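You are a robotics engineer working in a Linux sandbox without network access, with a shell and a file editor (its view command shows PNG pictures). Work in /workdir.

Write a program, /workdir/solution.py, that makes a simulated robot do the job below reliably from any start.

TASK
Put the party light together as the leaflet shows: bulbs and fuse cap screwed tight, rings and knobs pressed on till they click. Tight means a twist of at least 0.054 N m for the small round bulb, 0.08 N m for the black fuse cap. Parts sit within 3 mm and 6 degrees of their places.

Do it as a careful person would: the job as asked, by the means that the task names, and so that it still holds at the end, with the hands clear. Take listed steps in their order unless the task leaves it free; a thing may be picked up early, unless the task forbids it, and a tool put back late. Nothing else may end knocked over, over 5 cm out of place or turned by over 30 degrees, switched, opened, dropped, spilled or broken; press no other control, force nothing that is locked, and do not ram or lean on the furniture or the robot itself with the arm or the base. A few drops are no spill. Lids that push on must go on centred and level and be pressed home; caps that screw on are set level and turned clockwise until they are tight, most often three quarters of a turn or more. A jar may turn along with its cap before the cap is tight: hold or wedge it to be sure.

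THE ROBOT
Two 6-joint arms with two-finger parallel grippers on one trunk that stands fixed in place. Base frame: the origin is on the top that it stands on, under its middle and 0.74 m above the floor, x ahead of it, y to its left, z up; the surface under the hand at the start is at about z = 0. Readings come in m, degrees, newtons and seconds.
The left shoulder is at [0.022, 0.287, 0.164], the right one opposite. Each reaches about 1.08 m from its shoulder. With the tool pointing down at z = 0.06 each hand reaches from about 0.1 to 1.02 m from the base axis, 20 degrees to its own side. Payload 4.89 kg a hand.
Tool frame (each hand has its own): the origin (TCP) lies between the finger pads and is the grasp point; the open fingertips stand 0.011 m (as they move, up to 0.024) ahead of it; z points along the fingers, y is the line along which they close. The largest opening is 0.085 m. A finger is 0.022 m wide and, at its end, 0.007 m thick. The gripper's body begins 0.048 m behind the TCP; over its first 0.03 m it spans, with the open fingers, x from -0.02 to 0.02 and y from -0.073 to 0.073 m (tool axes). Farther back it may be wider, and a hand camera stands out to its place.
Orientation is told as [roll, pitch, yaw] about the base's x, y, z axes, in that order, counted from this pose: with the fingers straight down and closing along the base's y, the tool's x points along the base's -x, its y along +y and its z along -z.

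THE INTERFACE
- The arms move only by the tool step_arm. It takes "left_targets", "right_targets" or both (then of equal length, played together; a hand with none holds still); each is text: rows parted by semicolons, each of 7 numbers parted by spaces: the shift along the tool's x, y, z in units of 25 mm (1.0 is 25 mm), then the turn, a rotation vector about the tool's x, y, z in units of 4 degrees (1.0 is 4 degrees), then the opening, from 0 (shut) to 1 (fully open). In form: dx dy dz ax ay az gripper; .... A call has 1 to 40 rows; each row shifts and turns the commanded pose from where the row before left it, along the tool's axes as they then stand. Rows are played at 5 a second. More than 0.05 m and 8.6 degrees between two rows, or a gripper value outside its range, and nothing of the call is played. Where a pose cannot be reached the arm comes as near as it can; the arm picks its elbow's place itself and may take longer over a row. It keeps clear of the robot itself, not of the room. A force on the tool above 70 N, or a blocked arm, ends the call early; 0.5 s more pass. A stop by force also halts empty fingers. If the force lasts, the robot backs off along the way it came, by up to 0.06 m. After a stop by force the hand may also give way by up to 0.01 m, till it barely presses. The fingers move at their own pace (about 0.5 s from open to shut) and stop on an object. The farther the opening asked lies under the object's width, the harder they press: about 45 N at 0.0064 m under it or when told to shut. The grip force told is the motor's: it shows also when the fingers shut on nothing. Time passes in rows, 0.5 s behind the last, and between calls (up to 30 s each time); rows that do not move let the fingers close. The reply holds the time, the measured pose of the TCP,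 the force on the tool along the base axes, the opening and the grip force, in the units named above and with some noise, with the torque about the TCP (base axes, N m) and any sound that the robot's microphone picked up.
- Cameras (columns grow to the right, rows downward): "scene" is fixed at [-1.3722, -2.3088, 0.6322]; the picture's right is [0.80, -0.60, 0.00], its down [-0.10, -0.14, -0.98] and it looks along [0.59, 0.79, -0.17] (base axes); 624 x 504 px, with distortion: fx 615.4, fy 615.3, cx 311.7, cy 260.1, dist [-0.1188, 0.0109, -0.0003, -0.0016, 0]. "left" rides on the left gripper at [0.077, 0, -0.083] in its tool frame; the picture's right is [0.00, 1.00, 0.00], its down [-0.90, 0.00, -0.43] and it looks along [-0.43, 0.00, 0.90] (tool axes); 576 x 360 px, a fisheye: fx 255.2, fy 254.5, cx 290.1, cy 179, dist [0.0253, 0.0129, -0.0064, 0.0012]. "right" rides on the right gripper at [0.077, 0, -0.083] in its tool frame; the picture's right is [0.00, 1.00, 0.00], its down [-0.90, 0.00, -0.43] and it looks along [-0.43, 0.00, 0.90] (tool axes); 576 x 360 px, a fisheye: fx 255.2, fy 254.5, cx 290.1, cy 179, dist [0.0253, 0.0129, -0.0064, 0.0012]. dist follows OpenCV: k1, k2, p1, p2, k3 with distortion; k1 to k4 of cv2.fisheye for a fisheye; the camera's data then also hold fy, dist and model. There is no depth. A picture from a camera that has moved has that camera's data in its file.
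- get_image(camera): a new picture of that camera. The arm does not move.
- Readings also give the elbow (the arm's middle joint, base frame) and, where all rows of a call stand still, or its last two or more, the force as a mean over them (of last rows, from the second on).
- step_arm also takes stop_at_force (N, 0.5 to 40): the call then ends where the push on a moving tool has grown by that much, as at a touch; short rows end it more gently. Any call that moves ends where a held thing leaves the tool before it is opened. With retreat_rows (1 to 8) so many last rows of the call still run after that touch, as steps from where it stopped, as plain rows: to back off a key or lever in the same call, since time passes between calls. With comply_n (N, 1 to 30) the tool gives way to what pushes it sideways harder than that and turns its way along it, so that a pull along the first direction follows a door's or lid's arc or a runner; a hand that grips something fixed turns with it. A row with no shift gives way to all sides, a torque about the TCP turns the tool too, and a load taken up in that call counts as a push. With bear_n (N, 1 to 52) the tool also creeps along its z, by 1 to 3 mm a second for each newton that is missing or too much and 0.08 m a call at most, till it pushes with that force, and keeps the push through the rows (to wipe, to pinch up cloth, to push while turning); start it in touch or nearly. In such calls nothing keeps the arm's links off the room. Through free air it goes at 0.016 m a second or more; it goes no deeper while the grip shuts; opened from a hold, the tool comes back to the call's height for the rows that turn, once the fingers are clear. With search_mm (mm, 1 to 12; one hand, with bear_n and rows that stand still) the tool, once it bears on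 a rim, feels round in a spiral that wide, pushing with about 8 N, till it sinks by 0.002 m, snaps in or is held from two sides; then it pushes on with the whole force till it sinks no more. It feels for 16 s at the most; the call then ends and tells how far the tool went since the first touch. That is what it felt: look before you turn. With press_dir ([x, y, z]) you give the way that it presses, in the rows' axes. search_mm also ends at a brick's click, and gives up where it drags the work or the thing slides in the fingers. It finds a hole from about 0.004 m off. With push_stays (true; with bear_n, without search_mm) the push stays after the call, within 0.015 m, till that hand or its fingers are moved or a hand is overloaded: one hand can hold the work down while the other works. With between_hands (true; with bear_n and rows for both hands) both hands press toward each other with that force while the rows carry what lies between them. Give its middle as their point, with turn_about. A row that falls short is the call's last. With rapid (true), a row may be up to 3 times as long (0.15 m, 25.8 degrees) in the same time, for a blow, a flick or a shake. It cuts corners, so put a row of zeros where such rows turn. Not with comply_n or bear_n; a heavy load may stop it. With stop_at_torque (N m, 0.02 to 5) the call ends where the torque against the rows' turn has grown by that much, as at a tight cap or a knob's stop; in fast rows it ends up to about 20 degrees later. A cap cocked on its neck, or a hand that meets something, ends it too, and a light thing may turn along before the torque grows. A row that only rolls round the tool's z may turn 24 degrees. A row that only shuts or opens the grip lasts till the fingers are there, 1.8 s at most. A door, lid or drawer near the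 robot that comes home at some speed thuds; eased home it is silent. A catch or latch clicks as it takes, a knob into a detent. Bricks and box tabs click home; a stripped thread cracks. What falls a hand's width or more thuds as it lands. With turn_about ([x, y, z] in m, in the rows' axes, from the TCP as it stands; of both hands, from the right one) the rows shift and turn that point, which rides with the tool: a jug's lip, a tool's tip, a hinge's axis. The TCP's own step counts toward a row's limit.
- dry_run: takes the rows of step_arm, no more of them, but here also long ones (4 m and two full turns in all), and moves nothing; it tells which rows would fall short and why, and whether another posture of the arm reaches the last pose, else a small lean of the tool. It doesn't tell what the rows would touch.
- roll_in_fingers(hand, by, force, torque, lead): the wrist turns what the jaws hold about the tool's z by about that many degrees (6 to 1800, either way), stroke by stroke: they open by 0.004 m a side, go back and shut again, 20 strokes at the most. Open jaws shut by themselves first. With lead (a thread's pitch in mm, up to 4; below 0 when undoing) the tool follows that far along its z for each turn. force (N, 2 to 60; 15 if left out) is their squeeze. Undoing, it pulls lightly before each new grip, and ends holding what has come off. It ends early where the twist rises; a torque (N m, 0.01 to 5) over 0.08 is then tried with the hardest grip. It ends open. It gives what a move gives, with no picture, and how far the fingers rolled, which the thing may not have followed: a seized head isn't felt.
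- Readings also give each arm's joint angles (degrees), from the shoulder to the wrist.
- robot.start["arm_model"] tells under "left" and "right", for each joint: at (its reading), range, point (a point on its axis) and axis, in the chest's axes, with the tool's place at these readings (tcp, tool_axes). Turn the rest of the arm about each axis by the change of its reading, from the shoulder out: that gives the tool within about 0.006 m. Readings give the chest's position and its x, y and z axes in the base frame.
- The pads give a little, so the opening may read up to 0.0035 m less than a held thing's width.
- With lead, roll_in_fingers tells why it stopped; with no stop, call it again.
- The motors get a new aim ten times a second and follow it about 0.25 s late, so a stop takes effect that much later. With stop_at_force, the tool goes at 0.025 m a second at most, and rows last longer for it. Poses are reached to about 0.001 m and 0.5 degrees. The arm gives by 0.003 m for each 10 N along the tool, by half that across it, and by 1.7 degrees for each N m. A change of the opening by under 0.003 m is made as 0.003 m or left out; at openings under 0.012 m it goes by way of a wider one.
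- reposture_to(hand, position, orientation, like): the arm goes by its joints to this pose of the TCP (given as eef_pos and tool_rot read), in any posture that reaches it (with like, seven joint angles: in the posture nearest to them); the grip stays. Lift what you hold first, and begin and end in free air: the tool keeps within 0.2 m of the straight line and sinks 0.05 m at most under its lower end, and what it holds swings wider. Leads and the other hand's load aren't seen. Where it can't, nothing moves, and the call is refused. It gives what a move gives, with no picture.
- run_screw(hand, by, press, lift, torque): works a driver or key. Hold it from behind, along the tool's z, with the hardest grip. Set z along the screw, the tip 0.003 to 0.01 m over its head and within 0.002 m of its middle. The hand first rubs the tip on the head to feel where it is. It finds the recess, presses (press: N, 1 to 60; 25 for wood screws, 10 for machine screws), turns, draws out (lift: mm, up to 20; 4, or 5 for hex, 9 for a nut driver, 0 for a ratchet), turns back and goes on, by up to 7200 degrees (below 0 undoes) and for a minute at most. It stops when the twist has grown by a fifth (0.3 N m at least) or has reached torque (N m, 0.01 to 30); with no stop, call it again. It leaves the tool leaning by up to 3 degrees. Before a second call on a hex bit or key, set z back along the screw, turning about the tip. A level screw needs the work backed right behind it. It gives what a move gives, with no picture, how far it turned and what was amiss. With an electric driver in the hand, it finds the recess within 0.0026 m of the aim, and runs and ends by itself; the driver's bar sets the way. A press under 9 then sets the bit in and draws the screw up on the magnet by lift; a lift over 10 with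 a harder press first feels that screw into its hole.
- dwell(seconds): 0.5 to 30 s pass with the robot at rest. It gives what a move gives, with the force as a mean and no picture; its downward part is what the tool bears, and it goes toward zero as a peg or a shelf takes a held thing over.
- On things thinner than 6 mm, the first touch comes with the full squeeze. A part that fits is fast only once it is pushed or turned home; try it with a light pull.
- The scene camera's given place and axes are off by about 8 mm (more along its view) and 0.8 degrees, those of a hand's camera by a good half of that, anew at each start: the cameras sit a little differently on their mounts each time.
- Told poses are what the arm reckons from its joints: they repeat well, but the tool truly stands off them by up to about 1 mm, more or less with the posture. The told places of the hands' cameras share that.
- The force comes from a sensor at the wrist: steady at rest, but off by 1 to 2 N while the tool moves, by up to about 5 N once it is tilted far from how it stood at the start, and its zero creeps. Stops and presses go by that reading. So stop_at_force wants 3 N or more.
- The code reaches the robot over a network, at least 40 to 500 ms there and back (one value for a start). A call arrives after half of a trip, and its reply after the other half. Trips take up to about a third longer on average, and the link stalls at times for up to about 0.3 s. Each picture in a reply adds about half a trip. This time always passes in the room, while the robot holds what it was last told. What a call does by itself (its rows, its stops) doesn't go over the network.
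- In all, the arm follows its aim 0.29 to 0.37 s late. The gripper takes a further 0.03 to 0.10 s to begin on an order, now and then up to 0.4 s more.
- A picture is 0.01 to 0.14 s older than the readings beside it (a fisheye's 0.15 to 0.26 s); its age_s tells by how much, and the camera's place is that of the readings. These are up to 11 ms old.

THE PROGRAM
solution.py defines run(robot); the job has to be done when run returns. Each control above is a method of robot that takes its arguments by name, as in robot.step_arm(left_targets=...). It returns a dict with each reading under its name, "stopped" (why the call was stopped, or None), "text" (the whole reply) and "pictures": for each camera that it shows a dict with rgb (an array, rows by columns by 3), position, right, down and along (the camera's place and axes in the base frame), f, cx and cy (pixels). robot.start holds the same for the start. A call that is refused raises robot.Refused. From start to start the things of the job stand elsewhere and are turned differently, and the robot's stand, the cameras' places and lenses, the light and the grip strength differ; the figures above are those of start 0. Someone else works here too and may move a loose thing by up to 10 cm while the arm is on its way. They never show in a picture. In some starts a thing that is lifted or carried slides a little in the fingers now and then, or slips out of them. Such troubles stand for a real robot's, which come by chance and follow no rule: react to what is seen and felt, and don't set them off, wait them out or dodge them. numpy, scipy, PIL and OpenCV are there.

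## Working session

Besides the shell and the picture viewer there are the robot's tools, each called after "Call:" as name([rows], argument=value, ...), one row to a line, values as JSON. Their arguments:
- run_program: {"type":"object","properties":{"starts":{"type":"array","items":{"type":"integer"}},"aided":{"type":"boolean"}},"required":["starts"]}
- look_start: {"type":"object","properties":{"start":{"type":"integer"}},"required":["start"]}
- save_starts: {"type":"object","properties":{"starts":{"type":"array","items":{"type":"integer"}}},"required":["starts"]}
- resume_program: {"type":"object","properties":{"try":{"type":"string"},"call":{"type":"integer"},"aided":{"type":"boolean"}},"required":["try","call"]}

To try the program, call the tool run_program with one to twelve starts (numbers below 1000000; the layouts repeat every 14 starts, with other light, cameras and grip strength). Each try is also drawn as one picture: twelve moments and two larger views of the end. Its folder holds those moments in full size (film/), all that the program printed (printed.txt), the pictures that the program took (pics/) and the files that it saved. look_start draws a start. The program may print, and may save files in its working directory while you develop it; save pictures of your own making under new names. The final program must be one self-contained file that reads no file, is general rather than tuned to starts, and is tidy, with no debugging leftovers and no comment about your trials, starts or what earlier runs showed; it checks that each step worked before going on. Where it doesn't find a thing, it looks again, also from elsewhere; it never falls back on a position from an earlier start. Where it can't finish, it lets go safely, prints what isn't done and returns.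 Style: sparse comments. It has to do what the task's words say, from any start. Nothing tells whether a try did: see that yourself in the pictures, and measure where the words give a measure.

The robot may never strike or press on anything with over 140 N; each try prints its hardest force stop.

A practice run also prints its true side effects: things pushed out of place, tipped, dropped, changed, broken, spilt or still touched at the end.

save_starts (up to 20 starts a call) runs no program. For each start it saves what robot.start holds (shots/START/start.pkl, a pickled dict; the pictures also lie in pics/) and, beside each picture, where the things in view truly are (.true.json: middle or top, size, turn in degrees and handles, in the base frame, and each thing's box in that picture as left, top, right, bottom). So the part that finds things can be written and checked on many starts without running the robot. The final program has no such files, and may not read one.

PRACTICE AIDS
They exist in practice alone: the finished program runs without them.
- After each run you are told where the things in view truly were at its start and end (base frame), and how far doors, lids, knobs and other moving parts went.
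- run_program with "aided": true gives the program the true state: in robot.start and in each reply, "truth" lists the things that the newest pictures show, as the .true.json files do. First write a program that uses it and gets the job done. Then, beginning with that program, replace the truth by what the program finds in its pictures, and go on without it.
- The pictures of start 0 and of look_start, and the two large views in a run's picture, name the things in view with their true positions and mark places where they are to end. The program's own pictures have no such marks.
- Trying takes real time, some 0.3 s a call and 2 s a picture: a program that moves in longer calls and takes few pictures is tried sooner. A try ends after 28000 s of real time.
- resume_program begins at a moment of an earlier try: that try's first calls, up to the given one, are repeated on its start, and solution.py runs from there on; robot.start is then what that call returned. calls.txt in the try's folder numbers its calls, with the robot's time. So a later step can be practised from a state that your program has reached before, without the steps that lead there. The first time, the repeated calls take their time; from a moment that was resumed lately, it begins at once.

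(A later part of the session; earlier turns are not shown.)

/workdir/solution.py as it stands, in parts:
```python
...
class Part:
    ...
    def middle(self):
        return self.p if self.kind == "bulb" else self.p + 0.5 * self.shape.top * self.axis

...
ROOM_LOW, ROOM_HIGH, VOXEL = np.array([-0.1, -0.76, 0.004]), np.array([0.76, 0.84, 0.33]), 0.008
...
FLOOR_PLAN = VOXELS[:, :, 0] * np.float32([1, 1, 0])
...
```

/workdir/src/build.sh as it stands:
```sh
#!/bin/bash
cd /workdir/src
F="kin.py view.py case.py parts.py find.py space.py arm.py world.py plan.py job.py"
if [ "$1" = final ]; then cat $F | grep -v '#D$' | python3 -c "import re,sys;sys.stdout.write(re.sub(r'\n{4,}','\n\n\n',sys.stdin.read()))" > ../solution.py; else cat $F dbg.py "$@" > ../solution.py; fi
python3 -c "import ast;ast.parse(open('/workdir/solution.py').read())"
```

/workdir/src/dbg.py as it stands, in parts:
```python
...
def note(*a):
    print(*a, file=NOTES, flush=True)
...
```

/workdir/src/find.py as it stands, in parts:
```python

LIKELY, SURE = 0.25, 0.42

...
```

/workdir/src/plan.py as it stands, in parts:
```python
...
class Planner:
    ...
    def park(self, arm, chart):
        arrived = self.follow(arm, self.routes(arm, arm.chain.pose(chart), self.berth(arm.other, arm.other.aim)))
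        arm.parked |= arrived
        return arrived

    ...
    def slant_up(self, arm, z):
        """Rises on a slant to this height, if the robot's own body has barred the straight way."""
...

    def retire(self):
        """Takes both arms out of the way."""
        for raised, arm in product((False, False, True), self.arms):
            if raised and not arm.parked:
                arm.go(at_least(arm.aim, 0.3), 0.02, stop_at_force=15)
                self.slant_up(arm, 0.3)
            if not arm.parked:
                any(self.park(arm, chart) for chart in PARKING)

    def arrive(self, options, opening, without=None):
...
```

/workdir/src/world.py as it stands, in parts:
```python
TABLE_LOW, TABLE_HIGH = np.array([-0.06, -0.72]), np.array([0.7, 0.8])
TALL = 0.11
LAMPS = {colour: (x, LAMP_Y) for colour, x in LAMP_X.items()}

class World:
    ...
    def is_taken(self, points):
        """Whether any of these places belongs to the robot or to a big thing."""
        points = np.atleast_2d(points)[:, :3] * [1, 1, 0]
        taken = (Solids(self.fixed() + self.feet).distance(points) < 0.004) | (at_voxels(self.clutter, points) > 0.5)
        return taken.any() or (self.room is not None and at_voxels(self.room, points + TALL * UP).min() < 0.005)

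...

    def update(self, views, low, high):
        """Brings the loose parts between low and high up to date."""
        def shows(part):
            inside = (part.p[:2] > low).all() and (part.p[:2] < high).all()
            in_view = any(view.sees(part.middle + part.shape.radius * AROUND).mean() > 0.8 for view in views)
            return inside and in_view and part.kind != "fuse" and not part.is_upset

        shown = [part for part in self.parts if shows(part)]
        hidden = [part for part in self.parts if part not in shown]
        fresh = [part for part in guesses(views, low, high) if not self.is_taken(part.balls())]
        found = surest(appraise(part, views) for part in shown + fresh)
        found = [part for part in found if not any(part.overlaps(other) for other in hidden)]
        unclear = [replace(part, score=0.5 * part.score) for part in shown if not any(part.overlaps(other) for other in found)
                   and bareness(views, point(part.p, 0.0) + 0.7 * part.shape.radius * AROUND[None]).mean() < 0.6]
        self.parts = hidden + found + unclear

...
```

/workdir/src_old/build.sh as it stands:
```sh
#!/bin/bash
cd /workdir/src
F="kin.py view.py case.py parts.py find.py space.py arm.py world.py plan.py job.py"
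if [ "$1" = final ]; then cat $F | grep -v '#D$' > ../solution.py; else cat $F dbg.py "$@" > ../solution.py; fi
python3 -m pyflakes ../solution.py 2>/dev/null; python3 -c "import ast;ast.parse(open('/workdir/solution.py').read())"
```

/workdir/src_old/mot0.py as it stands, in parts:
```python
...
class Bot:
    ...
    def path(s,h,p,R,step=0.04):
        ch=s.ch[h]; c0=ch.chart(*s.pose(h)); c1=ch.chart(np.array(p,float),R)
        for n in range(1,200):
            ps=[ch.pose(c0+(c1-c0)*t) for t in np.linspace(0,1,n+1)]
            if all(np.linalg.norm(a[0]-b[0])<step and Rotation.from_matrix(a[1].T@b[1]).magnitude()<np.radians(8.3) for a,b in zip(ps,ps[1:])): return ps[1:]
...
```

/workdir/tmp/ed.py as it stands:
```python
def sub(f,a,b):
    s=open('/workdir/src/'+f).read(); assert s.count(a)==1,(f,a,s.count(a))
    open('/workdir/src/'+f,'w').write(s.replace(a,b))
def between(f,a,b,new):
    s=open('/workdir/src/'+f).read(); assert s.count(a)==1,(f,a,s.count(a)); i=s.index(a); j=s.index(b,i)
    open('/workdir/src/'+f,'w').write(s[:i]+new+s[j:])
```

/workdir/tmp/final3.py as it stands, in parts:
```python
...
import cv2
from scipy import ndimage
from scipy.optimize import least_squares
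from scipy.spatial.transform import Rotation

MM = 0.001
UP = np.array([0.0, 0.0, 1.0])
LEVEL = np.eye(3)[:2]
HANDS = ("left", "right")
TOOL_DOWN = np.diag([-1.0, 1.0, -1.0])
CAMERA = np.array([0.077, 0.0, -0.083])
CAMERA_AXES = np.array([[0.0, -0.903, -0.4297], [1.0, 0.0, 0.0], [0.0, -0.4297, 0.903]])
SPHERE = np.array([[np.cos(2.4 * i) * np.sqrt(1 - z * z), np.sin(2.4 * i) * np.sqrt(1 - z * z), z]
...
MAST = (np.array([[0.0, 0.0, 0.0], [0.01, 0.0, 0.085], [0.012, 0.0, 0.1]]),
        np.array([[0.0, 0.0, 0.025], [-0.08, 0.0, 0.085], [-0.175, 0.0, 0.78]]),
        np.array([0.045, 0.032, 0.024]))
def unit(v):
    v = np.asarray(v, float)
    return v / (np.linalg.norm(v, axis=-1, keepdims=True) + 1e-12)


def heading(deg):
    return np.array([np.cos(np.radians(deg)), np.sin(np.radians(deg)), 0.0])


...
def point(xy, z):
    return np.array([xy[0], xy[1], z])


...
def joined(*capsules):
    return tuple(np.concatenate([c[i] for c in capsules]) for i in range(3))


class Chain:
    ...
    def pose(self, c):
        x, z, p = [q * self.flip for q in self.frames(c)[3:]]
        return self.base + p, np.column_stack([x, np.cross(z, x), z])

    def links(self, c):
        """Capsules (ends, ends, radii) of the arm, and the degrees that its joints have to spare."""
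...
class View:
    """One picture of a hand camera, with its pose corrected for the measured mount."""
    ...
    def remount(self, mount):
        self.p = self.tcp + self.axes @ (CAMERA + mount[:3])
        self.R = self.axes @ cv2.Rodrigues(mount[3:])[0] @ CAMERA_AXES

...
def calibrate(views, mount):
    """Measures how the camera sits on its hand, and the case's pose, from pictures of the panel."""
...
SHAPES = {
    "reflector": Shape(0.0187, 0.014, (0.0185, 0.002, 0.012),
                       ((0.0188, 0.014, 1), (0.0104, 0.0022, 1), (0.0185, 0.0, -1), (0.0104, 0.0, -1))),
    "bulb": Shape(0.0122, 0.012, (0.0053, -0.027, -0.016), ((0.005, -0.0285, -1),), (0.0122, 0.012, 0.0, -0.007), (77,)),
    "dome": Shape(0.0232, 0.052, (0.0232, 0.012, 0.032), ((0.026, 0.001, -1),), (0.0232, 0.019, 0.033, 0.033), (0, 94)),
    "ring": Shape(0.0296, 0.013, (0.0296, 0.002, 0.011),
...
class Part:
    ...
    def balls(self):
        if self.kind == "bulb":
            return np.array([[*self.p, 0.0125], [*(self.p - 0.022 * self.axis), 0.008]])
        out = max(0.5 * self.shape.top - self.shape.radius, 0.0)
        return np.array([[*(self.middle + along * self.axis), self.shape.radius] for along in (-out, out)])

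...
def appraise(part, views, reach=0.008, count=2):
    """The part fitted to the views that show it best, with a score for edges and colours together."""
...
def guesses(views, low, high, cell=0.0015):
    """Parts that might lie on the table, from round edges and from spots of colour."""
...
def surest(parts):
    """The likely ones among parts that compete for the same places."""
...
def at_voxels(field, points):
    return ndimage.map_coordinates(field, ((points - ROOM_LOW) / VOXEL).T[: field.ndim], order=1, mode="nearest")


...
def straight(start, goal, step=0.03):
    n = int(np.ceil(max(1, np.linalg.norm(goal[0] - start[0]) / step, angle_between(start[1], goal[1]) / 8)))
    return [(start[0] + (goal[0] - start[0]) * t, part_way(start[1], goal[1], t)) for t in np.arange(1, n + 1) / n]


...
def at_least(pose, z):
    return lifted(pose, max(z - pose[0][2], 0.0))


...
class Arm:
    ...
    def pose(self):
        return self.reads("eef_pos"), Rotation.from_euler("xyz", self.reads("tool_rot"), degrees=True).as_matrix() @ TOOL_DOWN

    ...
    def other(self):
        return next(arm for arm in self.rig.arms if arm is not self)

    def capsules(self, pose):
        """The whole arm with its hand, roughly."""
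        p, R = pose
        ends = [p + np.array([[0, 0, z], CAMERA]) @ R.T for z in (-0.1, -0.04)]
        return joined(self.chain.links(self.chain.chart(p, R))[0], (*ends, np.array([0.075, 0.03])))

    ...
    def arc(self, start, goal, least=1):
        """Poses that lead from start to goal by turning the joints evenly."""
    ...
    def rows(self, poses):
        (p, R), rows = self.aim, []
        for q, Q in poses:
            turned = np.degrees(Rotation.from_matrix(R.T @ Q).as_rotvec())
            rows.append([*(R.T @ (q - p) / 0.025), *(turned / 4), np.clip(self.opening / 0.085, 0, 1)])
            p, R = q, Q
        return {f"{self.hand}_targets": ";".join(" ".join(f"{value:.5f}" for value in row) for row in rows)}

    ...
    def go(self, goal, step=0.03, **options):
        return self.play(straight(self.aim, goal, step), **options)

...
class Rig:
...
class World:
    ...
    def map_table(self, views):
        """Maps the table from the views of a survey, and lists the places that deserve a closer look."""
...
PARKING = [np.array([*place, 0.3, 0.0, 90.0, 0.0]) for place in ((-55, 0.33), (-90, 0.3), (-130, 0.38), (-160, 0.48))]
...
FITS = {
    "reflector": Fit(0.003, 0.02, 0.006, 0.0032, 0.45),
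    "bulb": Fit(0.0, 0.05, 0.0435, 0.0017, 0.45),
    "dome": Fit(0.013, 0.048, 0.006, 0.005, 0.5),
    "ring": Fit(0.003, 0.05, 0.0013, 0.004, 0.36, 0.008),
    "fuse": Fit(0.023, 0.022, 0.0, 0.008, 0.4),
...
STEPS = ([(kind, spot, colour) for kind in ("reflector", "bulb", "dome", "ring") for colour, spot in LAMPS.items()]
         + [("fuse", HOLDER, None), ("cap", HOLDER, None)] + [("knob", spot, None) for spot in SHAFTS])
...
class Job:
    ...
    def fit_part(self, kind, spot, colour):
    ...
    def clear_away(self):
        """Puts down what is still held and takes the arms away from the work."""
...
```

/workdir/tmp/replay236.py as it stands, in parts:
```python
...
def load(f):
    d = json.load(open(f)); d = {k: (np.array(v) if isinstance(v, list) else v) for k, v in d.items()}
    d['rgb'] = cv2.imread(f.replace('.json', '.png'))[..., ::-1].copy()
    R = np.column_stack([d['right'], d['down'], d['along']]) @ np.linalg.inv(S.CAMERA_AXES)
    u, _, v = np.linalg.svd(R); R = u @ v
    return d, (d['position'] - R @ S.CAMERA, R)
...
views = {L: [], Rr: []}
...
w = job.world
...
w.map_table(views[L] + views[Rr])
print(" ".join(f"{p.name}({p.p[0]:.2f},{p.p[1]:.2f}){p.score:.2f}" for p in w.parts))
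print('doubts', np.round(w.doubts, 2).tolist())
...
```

View /workdir/tmp/map236.png

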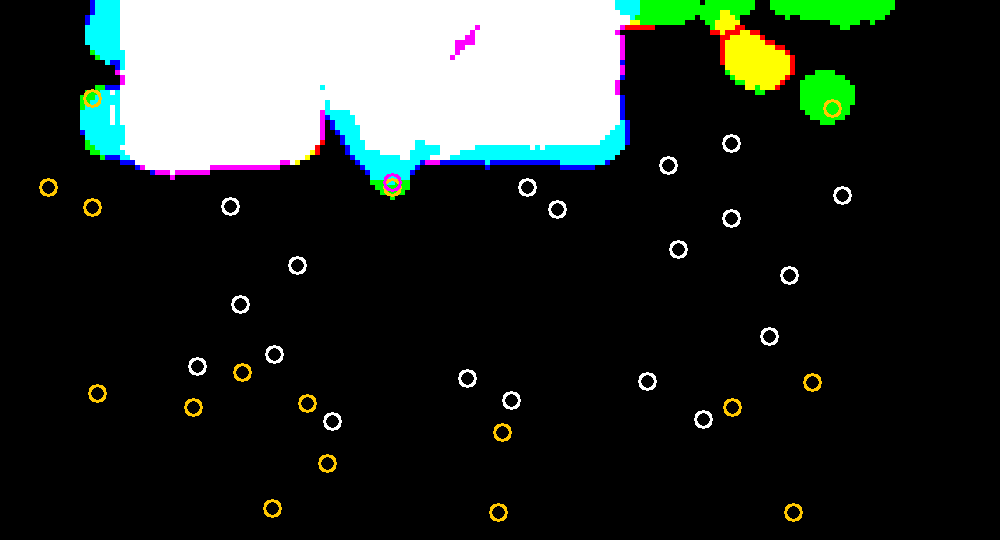

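```bash
cd /workdir; nproc; python3 - <<'EOF'
s=open('tmp/replay236.py').read()
head=s[:s.index("print(\" \".join")]
open('tmp/replay_head.py','w').write(head)
open('tmp/replay_cl.py','w').write(head+'''
from scipy import ndimage
allv = views[L] + views[Rr]
depth = (ndimage.distance_transform_edt(np.pad(w.clutter, 1, mode='edge') > 0.5) - ndimage.distance_transform_edt(np.pad(w.clutter, 1, mode='edge') < 0.5))[1:-1, 1:-1] * 8
def dep(p): return S.at_voxels(depth, p.balls()[:, :3] * [1, 1, 0]).max()
inside = [p for p in S.guesses(allv, S.TABLE_LOW, S.TABLE_HIGH) if (S.at_voxels(w.clutter, p.balls()[:, :3]) > 0.5).any()]
found = S.surest(S.appraise(p, allv) for p in inside)
from collections import Counter
print(run, int(run.split('start')[1]) % 14, dict(Counter(p.kind[:3] for p in w.parts if p.score > S.SURE)), 'nearest', max((round(float(dep(p))), p.name) for p in w.parts), '| in clutter', len(inside),
      [(p.name, np.round(p.p[:2], 2).tolist(), round(float(p.score), 2), round(float(dep(p)))) for p in found])
''')
EOF
(ls runs | grep -E "^0(39|43|49)_" | OMP_NUM_THREADS=1 OPENBLAS_NUM_THREADS=1 xargs -P 3 -I{} python3 tmp/replay_cl.py {} > tmp/cl.txt 2>&1 &) 
cd src; cat > x9.py <<'EOF'

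def run(robot):
    import pickle
    base = pickle.load(open('/workdir/shots/0/start.pkl', 'rb'))
    robot.start.setdefault('arm_model', base['arm_model'])
    print(robot.start['text'][:900])
    rig = Rig(robot)
    arm = rig.arms[0]
    print('chart', np.round(arm.chain.chart(*arm.pose), 3), 'other', np.round(arm.other.chain.chart(*arm.other.pose), 3))
    for name, d in (('up', UP), ('back', -arm.aim[1][:, 2]), ('tobase', unit(point(arm.chain.base - arm.aim[0], 0))), ('x', heading(0))):
        poses = [(arm.aim[0] + d * t, arm.aim[1]) for t in np.arange(1, 11) * 0.02]
        print(name, robot.dry_run(**arm.rows(poses))['text'][:300])
    for z in (0.12, 0.2):
      for chart in PARKING[:2]:
        up = at_least(arm.aim, z)
        poses = straight(arm.aim, up) + arm.arc(up, arm.chain.pose(chart))
        poses = [poses[i] for i in np.unique(np.linspace(0, len(poses) - 1, 40).round().astype(int))]
        print(z, chart[:2], robot.dry_run(**arm.rows(poses))['text'][:300])
EOF
./build.sh x9.py
```

```text
2
```

Call:
resume_program(try="049_start236", call=716)

```text
start 236: the program ran to its end; ended at 1434 s after 8 calls; force stops 0; side effects: none; picture: runs/051_start236/film.png
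truly, at the start (base frame, m): party light case middle [0.296, 0.047, 0.039], turned -91.0 degrees; lamp reflector middle [0.339, 0.361, 0.007], turned 163.0 degrees; red lamp dome middle [0.273, 0.451, 0.026], turned -89.0 degrees; lamp reflector middle [0.085, 0.304, 0.007], turned -158.0 degrees; yellow lamp dome middle [0.468, 0.208, 0.026], turned -92.0 degrees; lamp reflector middle [0.193, 0.397, 0.007], turned 155.0 degrees; green lamp dome middle [0.174, 0.52, 0.026], turned 137.0 degrees; lamp reflector middle [0.154, 0.09, 0.007], turned -84.0 degrees; blue lamp dome middle [0.431, 0.468, 0.026], turned 11.0 degrees; cartridge fuse middle [0.223, -0.395, 0.021], turned -91.0 degrees; small round bulb middle [0.452, -0.008, 0.01], turned 88.0 degrees; chrome dome ring middle [0.361, -0.25, 0.007], turned -17.0 degrees; small round bulb middle [0.53, -0.326, 0.01], turned 5.0 degrees; chrome dome ring middle [0.448, -0.512, 0.007], turned -101.0 degrees; small round bulb middle [0.118, 0.026, 0.01], turned 14.0 degrees; chrome dome ring middle [0.496, -0.234, 0.007], turned 139.0 degrees
truly, at the end (base frame, m): party light case middle [0.296, 0.047, 0.039], turned -91.0 degrees; red lamp dome middle [0.327, 0.177, 0.09], turned -74.0 degrees; yellow lamp dome middle [0.468, 0.208, 0.026], turned -92.0 degrees; blue lamp dome middle [0.431, 0.468, 0.026], turned 11.0 degrees; cartridge fuse middle [0.223, -0.395, 0.021], turned -91.0 degrees; chrome dome ring middle [0.361, -0.25, 0.007], turned -17.0 degrees; chrome dome ring middle [0.448, -0.512, 0.007], turned -101.0 degrees; small round bulb middle [0.324, 0.09, 0.085], turned 112.0 degrees; chrome dome ring middle [0.496, -0.234, 0.007], turned 139.0 degrees; chrome dome ring middle [0.411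, -0.334, 0.007], turned 179.0 degrees; cream control knob middle [0.15, -0.2, 0.009], turned -27.0 degrees; cream control knob middle [0.426, -0.055, 0.009], turned 125.0 degrees; black fuse cap middle [0.321, -0.428, 0.012], turned 2.0 degrees; bulb block middle [0.225, -0.296, 0.008], turned -91.0 degrees
taken
chart [ 74.286   0.708   0.119 -14.353  85.957 -15.404] other [-159.715    0.481    0.302   -0.1     90.3     -0.015]
up every row is in reach
back every row is in reach
tobase every row is in reach
x every row is in reach
0.12 [-55.     0.33] every row is in reach
0.12 [-90.    0.3] every row is in reach
0.2 [-55.     0.33] every row is in reach
0.2 [-90.    0.3] every row is in reach
```

```bash
cd /workdir; cp tmp/final3.py solution.py; cat tmp/cl.txt | cut -c1-330
```

```text
039_start187 5 {'fus': 1, 'dom': 4, 'rin': 4, 'cap': 1, 'kno': 2, 'bul': 4, 'ref': 4} nearest (-28, 'knob') | in clutter 527 [('cap', [0.5, 0.1], 0.39, 32), ('ring', [0.67, 0.48], 0.38, 101), ('reflector', [0.63, 0.51], 0.36, 137), ('reflector', [0.57, 0.54], 0.35, 88), ('reflector', [0.59, 0.62], 0.35, 119), ('reflector', [0.56
039_start186 4 {'fus': 1, 'dom': 4, 'cap': 1, 'kno': 2, 'rin': 4, 'bul': 4, 'ref': 4} nearest (-55, 'reflector') | in clutter 561 [('cap', [0.64, 0.1], 0.46, 142), ('reflector', [0.57, 0.54], 0.43, 90), ('ring', [0.67, 0.48], 0.4, 140), ('reflector', [0.63, 0.51], 0.39, 138), ('reflector', [0.66, 0.55], 0.39, 174), ('reflector',
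039_start188 6 {'fus': 1, 'dom': 4, 'cap': 1, 'kno': 2, 'rin': 4, 'bul': 4, 'ref': 3} nearest (-54, 'ring') | in clutter 549 [('cap', [0.63, 0.05], 0.49, 135), ('cap', [0.53, 0.09], 0.46, 33), ('reflector', [0.6, 0.54], 0.38, 117), ('ring', [0.67, 0.48], 0.37, 141), ('reflector', [0.66, 0.55], 0.35, 173), ('reflector', [0.63, 0.
039_start189 7 {'fus': 1, 'cap': 1, 'dom': 4, 'kno': 2, 'rin': 4, 'bul': 3, 'ref': 3} nearest (-48, 'reflector') | in clutter 560 [('reflector', [0.6, 0.5], 0.36, 113), ('reflector', [0.65, 0.53], 0.34, 122), ('reflector', [0.71, 0.56], 0.34, 106), ('cap', [0.55, -0.07], 0.34, 54), ('reflector', [0.57, 0.44], 0.33, 89), ('reflec
039_start190 8 {'fus': 1, 'cap': 1, 'dom': 4, 'kno': 2, 'rin': 4, 'bul': 4, 'ref': 4} nearest (-67, 'cap') | in clutter 511 [('cap', [0.54, -0.17], 0.41, 35), ('reflector', [0.71, 0.51], 0.4, 121), ('reflector', [0.62, 0.54], 0.39, 95), ('reflector', [0.63, 0.36], 0.38, 90), ('reflector', [0.6, 0.45], 0.38, 114), ('reflector', [
039_start191 9 {'fus': 1, 'dom': 4, 'kno': 2, 'cap': 1, 'rin': 4, 'bul': 4, 'ref': 4} nearest (-54, 'cap') | in clutter 541 [('reflector', [0.57, 0.57], 0.37, 87), ('ring', [0.7, 0.67], 0.35, 173), ('cap', [0.52, 0.15], 0.35, 31), ('ring', [0.67, 0.48], 0.35, 157), ('reflector', [0.6, 0.51], 0.34, 115), ('knob', [0.6, 0.16], 0.3
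039_start192 10 {'fus': 1, 'dom': 4, 'kno': 2, 'cap': 1, 'rin': 4, 'bul': 4, 'ref': 3} nearest (-49, 'blue dome') | in clutter 543 [('knob', [0.55, 0.7], 0.47, 11), ('ring', [0.67, 0.43], 0.34, 161), ('reflector', [0.57, 0.52], 0.34, 86), ('reflector', [0.6, 0.49], 0.33, 115), ('cap', [0.54, 0.1], 0.32, 33), ('reflector', [0.62,
039_start193 11 {'fus': 1, 'dom': 4, 'kno': 2, 'cap': 2, 'rin': 4, 'bul': 4, 'ref': 4} nearest (-48, 'reflector') | in clutter 599 [('bulb', [0.7, 0.17], 0.48, 188), ('ring', [0.67, 0.38], 0.37, 100), ('cap', [0.54, -0.1], 0.36, 37), ('reflector', [0.63, 0.44], 0.35, 132), ('reflector', [0.62, 0.53], 0.35, 121), ('reflector', [0
039_start194 12 {'fus': 1, 'dom': 4, 'cap': 1, 'kno': 2, 'rin': 4, 'bul': 4, 'ref': 4} nearest (-18, 'yellow dome') | in clutter 586 [('cap', [0.53, -0.1], 0.42, 36), ('reflector', [0.56, 0.55], 0.38, 88), ('reflector', [0.6, 0.47], 0.37, 114), ('ring', [0.67, 0.38], 0.36, 108), ('cap', [0.63, 0.18], 0.35, 141), ('reflector', [0
039_start195 13 {'fus': 1, 'dom': 4, 'rin': 4, 'cap': 1, 'kno': 2, 'bul': 4, 'ref': 4} nearest (-63, 'ring') | in clutter 583 [('cap', [0.67, 0.0], 0.44, 123), ('cap', [0.55, 0.18], 0.37, 39), ('ring', [0.67, 0.48], 0.36, 101), ('bulb', [0.58, 0.0], 0.35, 68), ('reflector', [0.57, 0.65], 0.34, 89), ('cap', [0.59, -0.06], 0.34, 6
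039_start196 0 {'fus': 1, 'dom': 4, 'rin': 4, 'kno': 2, 'cap': 1, 'ref': 4, 'bul': 3} nearest (-109, 'yellow dome') | in clutter 545 [('cap', [0.51, 0.01], 0.56, 37), ('reflector', [0.59, 0.53], 0.42, 101), ('ring', [0.69, 0.56], 0.39, 71), ('reflector', [0.57, 0.5], 0.38, 90), ('cap', [0.57, 0.19], 0.37, 30), ('reflector', [0.6
039_start197 1 {'fus': 1, 'dom': 4, 'kno': 2, 'cap': 2, 'bul': 4, 'rin': 4, 'ref': 4} nearest (-43, 'cap') | in clutter 569 [('cap', [0.49, -0.06], 0.41, 29), ('cap', [0.49, 0.07], 0.4, 32), ('ring', [0.67, 0.48], 0.37, 115), ('cap', [0.55, 0.21], 0.37, 101), ('reflector', [0.63, 0.51], 0.33, 144), ('reflector', [0.63, 0.55], 0.
043_start221 11 {'fus': 1, 'dom': 4, 'cap': 1, 'kno': 2, 'rin': 4, 'bul': 4, 'ref': 4} nearest (-49, 'reflector') | in clutter 597 [('cap', [0.54, -0.1], 0.37, 37), ('bulb', [0.71, 0.17], 0.37, 187), ('reflector', [0.59, 0.56], 0.33, 99), ('reflector', [0.63, 0.47], 0.32, 144), ('reflector', [0.65, 0.5], 0.31, 143), ('ring', [0.
043_start222 12 {'fus': 1, 'dom': 4, 'cap': 1, 'kno': 2, 'rin': 4, 'bul': 4, 'ref': 4} nearest (-12, 'yellow dome') | in clutter 592 [('cap', [0.64, 0.18], 0.4, 148), ('cap', [0.56, -0.07], 0.39, 72), ('ring', [0.65, 0.6], 0.37, 58), ('reflector', [0.57, 0.53], 0.37, 90), ('reflector', [0.59, 0.56], 0.36, 106), ('reflector', [0.
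043_start223 13 {'fus': 1, 'dom': 4, 'rin': 4, 'cap': 1, 'kno': 2, 'bul': 4, 'ref': 4} nearest (-64, 'ring') | in clutter 578 [('reflector', [0.68, 0.51], 0.39, 137), ('ring', [0.66, 0.56], 0.37, 179), ('reflector', [0.57, 0.57], 0.37, 86), ('reflector', [0.6, 0.52], 0.36, 116), ('cap', [0.55, -0.06], 0.34, 38), ('reflector', [0
043_start224 0 {'fus': 1, 'dom': 4, 'kno': 2, 'cap': 1, 'rin': 4, 'bul': 3, 'ref': 4} nearest (-105, 'yellow dome') | in clutter 592 [('cap', [0.53, -0.21], 0.45, 31), ('reflector', [0.62, 0.48], 0.38, 139), ('cap', [0.56, 0.19], 0.38, 25), ('cap', [0.52, -0.09], 0.37, 47), ('cap', [0.58, 0.05], 0.36, 112), ('cap', [0.59, 0.19],
043_start225 1 {'fus': 1, 'dom': 4, 'kno': 2, 'bul': 4, 'cap': 3, 'rin': 4, 'ref': 4} nearest (-14, 'ring') | in clutter 581 [('ring', [0.67, 0.48], 0.39, 120), ('reflector', [0.63, 0.55], 0.38, 146), ('cap', [0.49, 0.07], 0.37, 31), ('cap', [0.49, -0.05], 0.35, 33), ('ring', [0.66, 0.64], 0.35, 155), ('cap', [0.55, 0.25], 0.34,
043_start226 2 {'fus': 1, 'dom': 4, 'kno': 2, 'cap': 1, 'rin': 4, 'bul': 4, 'ref': 3} nearest (-9, 'knob') | in clutter 574 [('knob', [0.65, 0.56], 0.39, 26), ('cap', [0.57, -0.1], 0.38, 72), ('cap', [0.53, -0.22], 0.34, 35), ('cap', [0.53, -0.08], 0.34, 37), ('reflector', [0.71, 0.49], 0.33, 101), ('ring', [0.66, 0.42], 0.33, 1
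043_start227 3 {'fus': 1, 'kno': 2, 'rin': 4, 'dom': 4, 'cap': 1, 'bul': 4, 'ref': 2} nearest (-75, 'cap') | in clutter 594 [('reflector', [0.62, 0.53], 0.35, 120), ('cap', [0.59, 0.19], 0.35, 67), ('cap', [0.55, -0.1], 0.32, 33), ('reflector', [0.57, 0.5], 0.32, 88), ('reflector', [0.68, 0.56], 0.32, 89), ('ring', [0.67, 0.38],
043_start228 4 {'fus': 1, 'dom': 4, 'kno': 2, 'cap': 1, 'rin': 4, 'bul': 4, 'ref': 3} nearest (-56, 'reflector') | in clutter 551 [('cap', [0.54, 0.09], 0.53, 39), ('cap', [0.54, -0.01], 0.47, 33), ('cap', [0.65, 0.24], 0.35, 146), ('reflector', [0.6, 0.51], 0.34, 119), ('reflector', [0.66, 0.55], 0.34, 173), ('cap', [0.66, 0.04
043_start230 6 {'fus': 1, 'dom': 4, 'kno': 2, 'cap': 1, 'bul': 4, 'rin': 4, 'ref': 4} nearest (-52, 'ring') | in clutter 559 [('reflector', [0.57, 0.42], 0.4, 29), ('reflector', [0.56, 0.65], 0.37, 89), ('reflector', [0.6, 0.46], 0.36, 78), ('ring', [0.67, 0.48], 0.36, 141), ('reflector', [0.52, 0.45], 0.36, 20), ('ring', [0.7, 
043_start229 5 {'fus': 1, 'dom': 4, 'kno': 2, 'cap': 1, 'rin': 4, 'bul': 3, 'ref': 4} nearest (-26, 'knob') | in clutter 544 [('reflector', [0.7, 0.69], 0.36, 123), ('ring', [0.67, 0.48], 0.36, 96), ('cap', [0.5, 0.1], 0.36, 31), ('bulb', [0.55, 0.25], 0.34, 79), ('reflector', [0.63, 0.52], 0.33, 144), ('reflector', [0.6, 0.54],
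043_start232 8 {'fus': 1, 'cap': 1, 'dom': 4, 'rin': 4, 'kno': 2, 'bul': 4, 'ref': 4} nearest (-67, 'cap') | in clutter 559 [('cap', [0.65, 0.0], 0.55, 132), ('bulb', [0.7, -0.16], 0.43, 61), ('cap', [0.54, -0.17], 0.38, 36), ('reflector', [0.65, 0.51], 0.35, 131), ('reflector', [0.62, 0.53], 0.34, 105), ('bulb', [0.6, 0.03], 0.
049_start235 11 {'fus': 1, 'dom': 4, 'rin': 4, 'cap': 2, 'bul': 4, 'kno': 2, 'ref': 4} nearest (-50, 'reflector') | in clutter 626 [('cap', [0.53, -0.11], 0.4, 32), ('reflector', [0.62, 0.53], 0.35, 128), ('reflector', [0.69, 0.36], 0.32, 87), ('reflector', [0.65, 0.5], 0.31, 153), ('cap', [0.57, -0.07], 0.3, 75), ('reflector', 
043_start234 10 {'fus': 1, 'dom': 4, 'kno': 2, 'cap': 1, 'rin': 4, 'bul': 4, 'ref': 4} nearest (-32, 'blue dome') | in clutter 542 [('cap', [0.54, 0.1], 0.36, 42), ('reflector', [0.61, 0.4], 0.35, 92), ('ring', [0.67, 0.43], 0.35, 162), ('reflector', [0.6, 0.49], 0.35, 115), ('reflector', [0.65, 0.55], 0.35, 138), ('reflector', 
049_start237 13 {'fus': 1, 'dom': 4, 'rin': 4, 'cap': 1, 'kno': 2, 'bul': 4, 'ref': 3} nearest (-62, 'ring') | in clutter 586 [('reflector', [0.68, 0.51], 0.39, 129), ('bulb', [0.58, -0.01], 0.39, 59), ('reflector', [0.6, 0.54], 0.38, 118), ('cap', [0.67, 0.01], 0.37, 126), ('reflector', [0.56, 0.68], 0.35, 73), ('ring', [0.65, 
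049_start236 12 {'fus': 1, 'kno': 2, 'cap': 1, 'rin': 4, 'dom': 3, 'bul': 4, 'ref': 4} nearest (-39, 'bulb') | in clutter 596 [('yellow dome', [0.47, 0.21], 0.96, 7), ('cap', [0.53, -0.1], 0.39, 42), ('ring', [0.67, 0.38], 0.37, 127), ('reflector', [0.57, 0.53], 0.35, 89), ('reflector', [0.62, 0.53], 0.35, 118), ('ring', [0.65, 
049_start238 0 {'fus': 1, 'dom': 4, 'kno': 2, 'cap': 1, 'rin': 4, 'bul': 3, 'ref': 4} nearest (-106, 'yellow dome') | in clutter 576 [('cap', [0.51, 0.01], 0.55, 41), ('cap', [0.53, -0.21], 0.44, 37), ('reflector', [0.59, 0.5], 0.35, 116), ('ring', [0.68, 0.55], 0.33, 82), ('ring', [0.67, 0.38], 0.32, 109), ('reflector', [0.62, 
049_start241 3 {'fus': 1, 'kno': 2, 'rin': 4, 'dom': 3, 'cap': 3, 'bul': 4, 'ref': 2} nearest (-58, 'cap') | in clutter 619 [('cap', [0.54, -0.11], 0.4, 31), ('cap', [0.59, 0.28], 0.36, 71), ('cap', [0.59, 0.19], 0.34, 113), ('reflector', [0.62, 0.5], 0.33, 142), ('reflector', [0.52, 0.35], 0.31, 25), ('ring', [0.65, 0.6], 0.3, 
049_start239 1 {'fus': 1, 'dom': 4, 'kno': 2, 'cap': 1, 'bul': 4, 'rin': 4, 'ref': 4} nearest (-40, 'bulb') | in clutter 565 [('cap', [0.49, 0.07], 0.41, 29), ('reflector', [0.66, 0.52], 0.38, 152), ('reflector', [0.63, 0.55], 0.37, 146), ('reflector', [0.57, 0.65], 0.37, 87), ('ring', [0.67, 0.48], 0.37, 115), ('reflector', [0.
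049_start240 2 {'fus': 1, 'dom': 4, 'cap': 2, 'kno': 2, 'rin': 4, 'bul': 4, 'ref': 4} nearest (-46, 'ring') | in clutter 551 [('reflector', [0.69, 0.32], 0.41, 92), ('knob', [0.66, 0.56], 0.39, 11), ('reflector', [0.6, 0.34], 0.37, 113), ('ring', [0.65, 0.5], 0.37, 69), ('cap', [0.57, -0.1], 0.36, 72), ('reflector', [0.56, 0.46]
049_start244 6 {'fus': 1, 'dom': 4, 'cap': 1, 'kno': 2, 'rin': 4, 'bul': 4, 'ref': 2} nearest (-53, 'ring') | in clutter 562 [('knob', [0.6, 0.08], 0.44, 99), ('cap', [0.53, 0.19], 0.35, 30), ('reflector', [0.57, 0.54], 0.35, 84), ('cap', [0.53, 0.09], 0.34, 37), ('ring', [0.67, 0.48], 0.32, 135), ('reflector', [0.66, 0.55], 0.3
049_start242 4 {'fus': 1, 'dom': 4, 'cap': 1, 'kno': 2, 'rin': 4, 'bul': 4, 'ref': 3} nearest (-55, 'bulb') | in clutter 581 [('cap', [0.66, 0.05], 0.44, 145), ('knob', [0.61, 0.07], 0.39, 107), ('cap', [0.53, 0.18], 0.38, 37), ('cap', [0.54, 0.09], 0.37, 37), ('cap', [0.66, 0.24], 0.35, 144), ('reflector', [0.57, 0.54], 0.35, 8
049_start243 5 {'fus': 1, 'dom': 4, 'rin': 4, 'cap': 1, 'kno': 2, 'bul': 3, 'ref': 4} nearest (-32, 'reflector') | in clutter 541 [('reflector', [0.63, 0.52], 0.37, 143), ('reflector', [0.67, 0.55], 0.36, 170), ('cap', [0.5, -0.03], 0.35, 23), ('cap', [0.59, 0.11], 0.33, 69), ('ring', [0.67, 0.48], 0.33, 100), ('reflector', [0.7
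049_start246 8 {'fus': 1, 'cap': 1, 'kno': 2, 'dom': 4, 'rin': 4, 'bul': 4, 'ref': 4} nearest (-67, 'cap') | in clutter 555 [('reflector', [0.62, 0.51], 0.38, 109), ('reflector', [0.69, 0.32], 0.38, 54), ('reflector', [0.71, 0.51], 0.37, 121), ('reflector', [0.65, 0.48], 0.37, 139), ('reflector', [0.6, 0.47], 0.35, 111), ('refle
049_start245 7 {'fus': 1, 'cap': 1, 'dom': 4, 'kno': 2, 'rin': 4, 'bul': 3, 'ref': 3} nearest (-50, 'reflector') | in clutter 535 [('reflector', [0.6, 0.47], 0.4, 116), ('cap', [0.52, -0.07], 0.4, 27), ('cap', [0.62, 0.22], 0.38, 74), ('reflector', [0.65, 0.5], 0.38, 144), ('reflector', [0.52, 0.35], 0.36, 23), ('reflector', [0.
```

```bash
cd /workdir/src; PYTHONPATH=../tmp python3 - <<'EOF'
from ed import sub
sub('world.py', '''TALL = 0.11
''', '''TALL, FRINGE = 0.11, 0.025
''')
sub('find.py', 'LIKELY, SURE = 0.25, 0.42', 'LIKELY, SURE, CERTAIN = 0.25, 0.42, 0.6')
sub('world.py', '''    def update(self, views, low, high):
''', '''    def set_apart(self, parts, views):
        """A part close to a big thing seems to be of a piece with it; this frees those that are beyond doubt."""
        depth = ndimage.distance_transform_edt(self.clutter) * VOXEL
        for part in parts:
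            if 0 < at_voxels(depth, part.balls()[:, :3]).max() < FRINGE and appraise(part, views).score > CERTAIN:
                note(f"   APART {part.name} {np.round(part.p, 3)}")  #D
                self.clutter[np.linalg.norm(FLOOR_PLAN[..., :2] - part.middle[:2], axis=-1) < 0.03] = 0.0

    def update(self, views, low, high):
''')
sub('world.py', '''        fresh = [part for part in guesses(views, low, high) if not self.is_taken(part.balls())]
''', '''        fresh = list(guesses(views, low, high))
        self.set_apart(fresh, views)
        fresh = [part for part in fresh if not self.is_taken(part.balls())]
''')
EOF
./build.sh final; cp ../solution.py ../tmp/cand.py; cd ..; python3 tmp/replay236.py 049_start236 cand | cut -c1-700 | grep -v doubts; cd src; ./build.sh x9.py
```

```text
fuse(0.22,-0.39)0.50 yellow dome(0.47,0.21)0.96 knob(0.43,-0.05)0.92 cap(0.32,-0.43)0.89 ring(0.50,-0.23)0.85 red dome(0.27,0.45)0.85 blue dome(0.43,0.47)0.82 green dome(0.17,0.52)0.81 ring(0.45,-0.51)0.80 knob(0.15,-0.20)0.80 bulb(0.09,-0.29)0.74 bulb(0.12,0.02)0.71 ring(0.36,-0.25)0.70 bulb(0.46,-0.01)0.70 reflector(0.09,0.30)0.62 bulb(0.53,-0.33)0.57 ring(0.41,-0.33)0.57 reflector(0.19,0.40)0.56 reflector(0.34,0.36)0.55 reflector(0.15,0.09)0.52
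appraise 0.9592972235246138 taken balls False middle False clutter [0. 0.] room [0.03908132]
```

Call:
resume_program(try="049_start236", call=722)

```text
start 236: the program ran to its end; ended at 1440 s after 8 calls; force stops 0; side effects: none; picture: runs/052_start236/film.png
truly, at the start (base frame, m): party light case middle [0.296, 0.047, 0.039], turned -91.0 degrees; lamp reflector middle [0.339, 0.361, 0.007], turned 163.0 degrees; red lamp dome middle [0.273, 0.451, 0.026], turned -89.0 degrees; lamp reflector middle [0.085, 0.304, 0.007], turned -158.0 degrees; yellow lamp dome middle [0.468, 0.208, 0.026], turned -92.0 degrees; lamp reflector middle [0.193, 0.397, 0.007], turned 155.0 degrees; green lamp dome middle [0.174, 0.52, 0.026], turned 137.0 degrees; lamp reflector middle [0.154, 0.09, 0.007], turned -84.0 degrees; blue lamp dome middle [0.431, 0.468, 0.026], turned 11.0 degrees; cartridge fuse middle [0.223, -0.395, 0.021], turned -91.0 degrees; small round bulb middle [0.452, -0.008, 0.01], turned 88.0 degrees; chrome dome ring middle [0.361, -0.25, 0.007], turned -17.0 degrees; small round bulb middle [0.53, -0.326, 0.01], turned 5.0 degrees; chrome dome ring middle [0.448, -0.512, 0.007], turned -101.0 degrees; small round bulb middle [0.118, 0.026, 0.01], turned 14.0 degrees; chrome dome ring middle [0.496, -0.234, 0.007], turned 139.0 degrees
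truly, at the end (base frame, m): party light case middle [0.296, 0.047, 0.039], turned -91.0 degrees; red lamp dome middle [0.327, 0.177, 0.09], turned -74.0 degrees; yellow lamp dome middle [0.468, 0.208, 0.026], turned -92.0 degrees; blue lamp dome middle [0.431, 0.468, 0.026], turned 11.0 degrees; cartridge fuse middle [0.223, -0.395, 0.021], turned -91.0 degrees; chrome dome ring middle [0.361, -0.25, 0.007], turned -17.0 degrees; chrome dome ring middle [0.448, -0.512, 0.007], turned -101.0 degrees; small round bulb middle [0.324, 0.09, 0.085], turned 112.0 degrees; chrome dome ring middle [0.411, -0.334, 0.007], turned 179.0 degrees; cream control knob middle [0.15, -0.2, 0.009], turned -27.0 degrees; cream control knob middle [0.426, -0.055, 0.009], turned 125.0 degrees; black fuse cap middle [0.321, -0.428, 0.012], turned 2.0 degrees; bulb block middle [0.225, -0.296, 0.008], turned -91.0 degrees
time: 1439.3
left_eef_pos: [0.1067, -0.3025, 0.1189]
left_tool_rot: [0.0, -14.9, -90.2]
left_wrist_force: [-1.2, -0.9, 0.1]
left_mean force: [-1.33, -0.92, 0.14]
left_torque: [0.13, -0.19, 0.03]
left_gripper_width: 0.0853
left_grip_force: 0.0
left_joint angles: [74.3, 30.5, 0.0, 90.6, 135.4, 86.0, -15.4]
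left_elbow: [0.1121, 0.211, 0.5303]
right_eef_pos: [0.1945, -0.7207, 0.3007]
right_tool_rot: [0.0, -0.4, -89.9]
right_wrist_force: [0.1, -0.2, 0.7]
right_mean force: [0.29, 0.28, 0.65]
right_torque: [0.01, 0.01, -0.01]
right_gripper_width: 0.0853
right_grip_force: 0.0
right_joint angles: [-89.9, -27.0, 0.0, 117.1, 90.5, 90.0, 0.0]
right_elbow: [0.067, -0.2269, 0.543]
right joints allow a turn about the tool's z of: [170.0, -170.0]
chest position: [-0.0001, 0.0001, 0.164]
chest axes: [[1.0, 0.0, 0.0], [0.0, 1.0, 0.0], [0.0, 0.0, 1.0]]
chart [ 74.256   0.708   0.119 -14.351  85.95  -15.434] other [-89.905   0.301   0.301  -0.4    90.     -0.005]
up left hand would fall short: row 3, 4, 5, 6, 7, 8, 9, 10 (row 3: the arm would meet the other arm; short by 0.017 m and 0.0 degrees; no clear posture reaches the last pose from here)
back left hand would fall short: row 3, 4, 5, 6, 7, 8, 9, 10 (row 3: the arm would meet the other arm; short by 0.016 m and 0.0 degrees; no clear posture reaches the last pose from here; it does with the tool turned by [-21.0, -20.0, 5.0] degrees about the base axes)
tobase every row is in reach
x left hand would fall short: row 2, 3, 4, 5, 6, 7, 8, 9, 10 (row 2: the arm would meet the other arm; short by 0.016 m and 0.0 degrees; another posture of the arm reaches the last pose)
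0.12 [-55.     0.33] every row is in reach
0.12 [-90.    0.3] every row is in reach
0.2 [-55.     0.33] left hand would fall short: row 2, 3, 4, 5, 6, 7, 8, 9, 10, 11, 12, 13, 14, 15, 16, 17, 18, 19, 20, 21, 22, 23, 24, 25, 26, 27, 28, 29, 30, 31, 32, 33, 34, 35, 36, 37, 38, 39, 40 (row 2: the arm would meet the other arm; short by 0.011 m and 0.0 degrees; another posture of the arm reaches the last p
0.2 [-90.    0.3] left hand would fall short: row 2, 3, 4, 5, 6, 7, 8, 9, 10, 11, 12, 13, 14, 15, 16, 17, 18, 19, 20, 21, 22, 23, 24, 25, 26, 27, 28, 29, 30, 31, 32, 33, 34, 35, 36, 37, 38, 39, 40 (row 2: the arm would meet the other arm; short by 0.011 m and 0.0 degrees; another posture of the arm reaches the last p
```

```bash
cd /workdir; cp tmp/final3.py solution.py
```

```text
(no output)
```

```bash
cd /workdir/src; PYTHONPATH=../tmp python3 - <<'EOF'
from ed import sub
sub('plan.py', '''    def retire(self):
        """Takes both arms out of the way."""
        for raised, arm in product((False, False, True), self.arms):
            if raised and not arm.parked:
                arm.go(at_least(arm.aim, 0.3), 0.02, stop_at_force=15)
                self.slant_up(arm, 0.3)
            if not arm.parked:
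                any(self.park(arm, chart) for chart in PARKING)
''', '''    def withdraw(self, arm):
        return arm.parked or any(self.park(arm, chart) for chart in PARKING)

    def retire(self):
        """Takes both arms out of the way; for one that is hemmed in, the other moves elsewhere."""
        for arm in self.arms * 2:
            self.withdraw(arm)
        for arm, chart in product(self.arms, PARKING[::-1]):
            if not arm.parked and self.park(arm.other, chart):
                note(f"   HEMMED {arm.hand} {chart[:2]}")  #D
                self.withdraw(arm)
        for arm in self.arms:
            if not arm.parked:
                arm.go(at_least(arm.aim, 0.3), 0.02, stop_at_force=15)
                self.slant_up(arm, 0.3)
                self.withdraw(arm)
''')
EOF
cat > x11.py <<'EOF'

def run(robot):
    import json, glob, os
    base = pickle.load(open('/workdir/shots/0/start.pkl', 'rb'))
    robot.start.setdefault('arm_model', base['arm_model'])
    job = Job(robot)
    def load(f):
        d = json.load(open(f)); d = {k: (np.array(v) if isinstance(v, list) else v) for k, v in d.items()}
        d['rgb'] = cv2.imread(f.replace('.json', '.png'))[..., ::-1].copy()
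        R = np.column_stack([d['right'], d['down'], d['along']]) @ np.linalg.inv(CAMERA_AXES)
        u, _, v = np.linalg.svd(R); R = u @ v
        return d, (d['position'] - R @ CAMERA, R)
    fs = [f for f in sorted(glob.glob('/workdir/runs/049_start236/pics/*.json')) if not os.path.basename(f).startswith('000')]
    def view(f, arm, other):
        d, pose = load(f)
        return View(d, pose[0], arm.mount, 0.085, joined(MAST, arm.chain.links(arm.chain.chart(*pose))[0], arm.other.capsules(other)))
    L, R = job.arms
    views = {L: [], R: []}
    for i in range(11):
        a, b = fs[2 * i], fs[2 * i + 1]
        views[L].append(view(a, L, load(b)[1])); views[R].append(view(b, R, load(a)[1]))
    res = {arm: calibrate(views[arm], arm.mount) for arm in job.arms}
    for arm, r in res.items():
        arm.mount = r[0]
        for v in views[arm]: v.remount(arm.mount)
    w = job.world
    w.case = max(res.values(), key=lambda r: r[2])[1]
    w.map_table(views[L] + views[R])
    w.parts = [p for p in w.parts if p.kind not in ('reflector', 'bulb') and p.colour != 'red']
    for kind, spot, colour in STEPS[:9]:
        w.stacks[spot].append((SHAPES[kind].radius, FITS[kind].rest + SHAPES[kind].top))
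    R.parked = True
    job.planner.retire()
    print('parked', L.parked, R.parked, 'calls', job.rig.count)
    job.fit_part(*STEPS[9])
    job.clear_away()
EOF
./build.sh x11.py
```

```text
(no output)
```

Call:
resume_program(try="049_start236", call=722)

```text
start 236: the program ran to its end; ended at 1549 s after 91 calls; force stops 0; side effects: none; picture: runs/053_start236/film.png
truly, at the start (base frame, m): party light case middle [0.296, 0.047, 0.039], turned -91.0 degrees; lamp reflector middle [0.339, 0.361, 0.007], turned 163.0 degrees; red lamp dome middle [0.273, 0.451, 0.026], turned -89.0 degrees; lamp reflector middle [0.085, 0.304, 0.007], turned -158.0 degrees; yellow lamp dome middle [0.468, 0.208, 0.026], turned -92.0 degrees; lamp reflector middle [0.193, 0.397, 0.007], turned 155.0 degrees; green lamp dome middle [0.174, 0.52, 0.026], turned 137.0 degrees; lamp reflector middle [0.154, 0.09, 0.007], turned -84.0 degrees; blue lamp dome middle [0.431, 0.468, 0.026], turned 11.0 degrees; cartridge fuse middle [0.223, -0.395, 0.021], turned -91.0 degrees; small round bulb middle [0.452, -0.008, 0.01], turned 88.0 degrees; chrome dome ring middle [0.361, -0.25, 0.007], turned -17.0 degrees; small round bulb middle [0.53, -0.326, 0.01], turned 5.0 degrees; chrome dome ring middle [0.448, -0.512, 0.007], turned -101.0 degrees; small round bulb middle [0.118, 0.026, 0.01], turned 14.0 degrees; chrome dome ring middle [0.496, -0.234, 0.007], turned 139.0 degrees
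truly, at the end (base frame, m): party light case middle [0.296, 0.047, 0.039], turned -91.0 degrees; lamp reflector middle [0.322, 0.002, 0.071], turned 88.0 degrees; red lamp dome middle [0.327, 0.177, 0.09], turned -74.0 degrees; yellow lamp dome middle [0.325, 0.09, 0.09], turned 148.0 degrees; lamp reflector middle [0.32, -0.086, 0.071], turned -9.0 degrees; green lamp dome middle [0.174, 0.52, 0.026], turned 137.0 degrees; blue lamp dome middle [0.431, 0.468, 0.026], turned 11.0 degrees; cartridge fuse middle [0.223, -0.395, 0.021], turned -91.0 degrees; small round bulb middle [0.322, 0.002, 0.085], turned 79.0 degrees; chrome dome ring middle [0.361, -0.25, 0.007], turned -17.0 degrees; small round bulb middle [0.319, -0.086, 0.085], turned 48.0 degrees; chrome dome ring middle [0.448, -0.512, 0.007], turned -101.0 degrees; chrome dome ring middle [0.496, -0.234, 0.007], turned 139.0 degrees; chrome dome ring middle [0.411, -0.334, 0.007], turned 179.0 degrees; cream control knob middle [0.15, -0.2, 0.009], turned -27.0 degrees; cream control knob middle [0.426, -0.055, 0.009], turned 125.0 degrees
parked False True calls 4
```

```bash
cd /workdir; cp tmp/final3.py solution.py; d=$(ls -d runs/*_start236 | tail -1); grep -v "^   dry" $d/notes.txt | cut -c1-160 | head -30; grep -c "^   dry" $d/notes.txt
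```

```text
   APART yellow dome [0.467 0.207 0.   ]
   HEMMED left [-160.      0.48]
   HEMMED left [-130.      0.38]
   HEMMED left [-90.    0.3]
   [4 step] left hand out of reach, approached as far as the arm can: row 3 (row 3: the arm would meet the other arm; short by 0.011 m and 0.0 degrees)
   SLANT [ 0.045  0.038  0.03   0.027  0.03   0.038  0.045  0.047  0.049  0.05   0.049  0.047  0.045  0.03   0.011 -0.001  0.011  0.032  0.045  0.05   0.053  0.
take yellow dome [0.468 0.208 0.   ] left (-165, 33)
   pic 0 take
   glance [(array([-0.2, -0.9]), np.float64(0.76))]
   pic 1 take
   confirm [0.5 0.3] 0.0 0.78 0.72
   grip 0.0455 16.9
   pic 2 sight
   case [-0.3 -1.3  0.6 -1.5] 0.85
   seat (75,)
   pic 3 sight
   case [-0.1 -0.1  0.5 -0. ] 0.92
   [20 step] stopped in row 10 (left hand): the force on the tool changed by as much as was asked; the commanded pose now lies on the row's line, as far along a
   down 0.1 [-1.3 -0.7  0.3]
   pic 4 is_in_place
   seen [-0.8  0.7] 0.64
59
```

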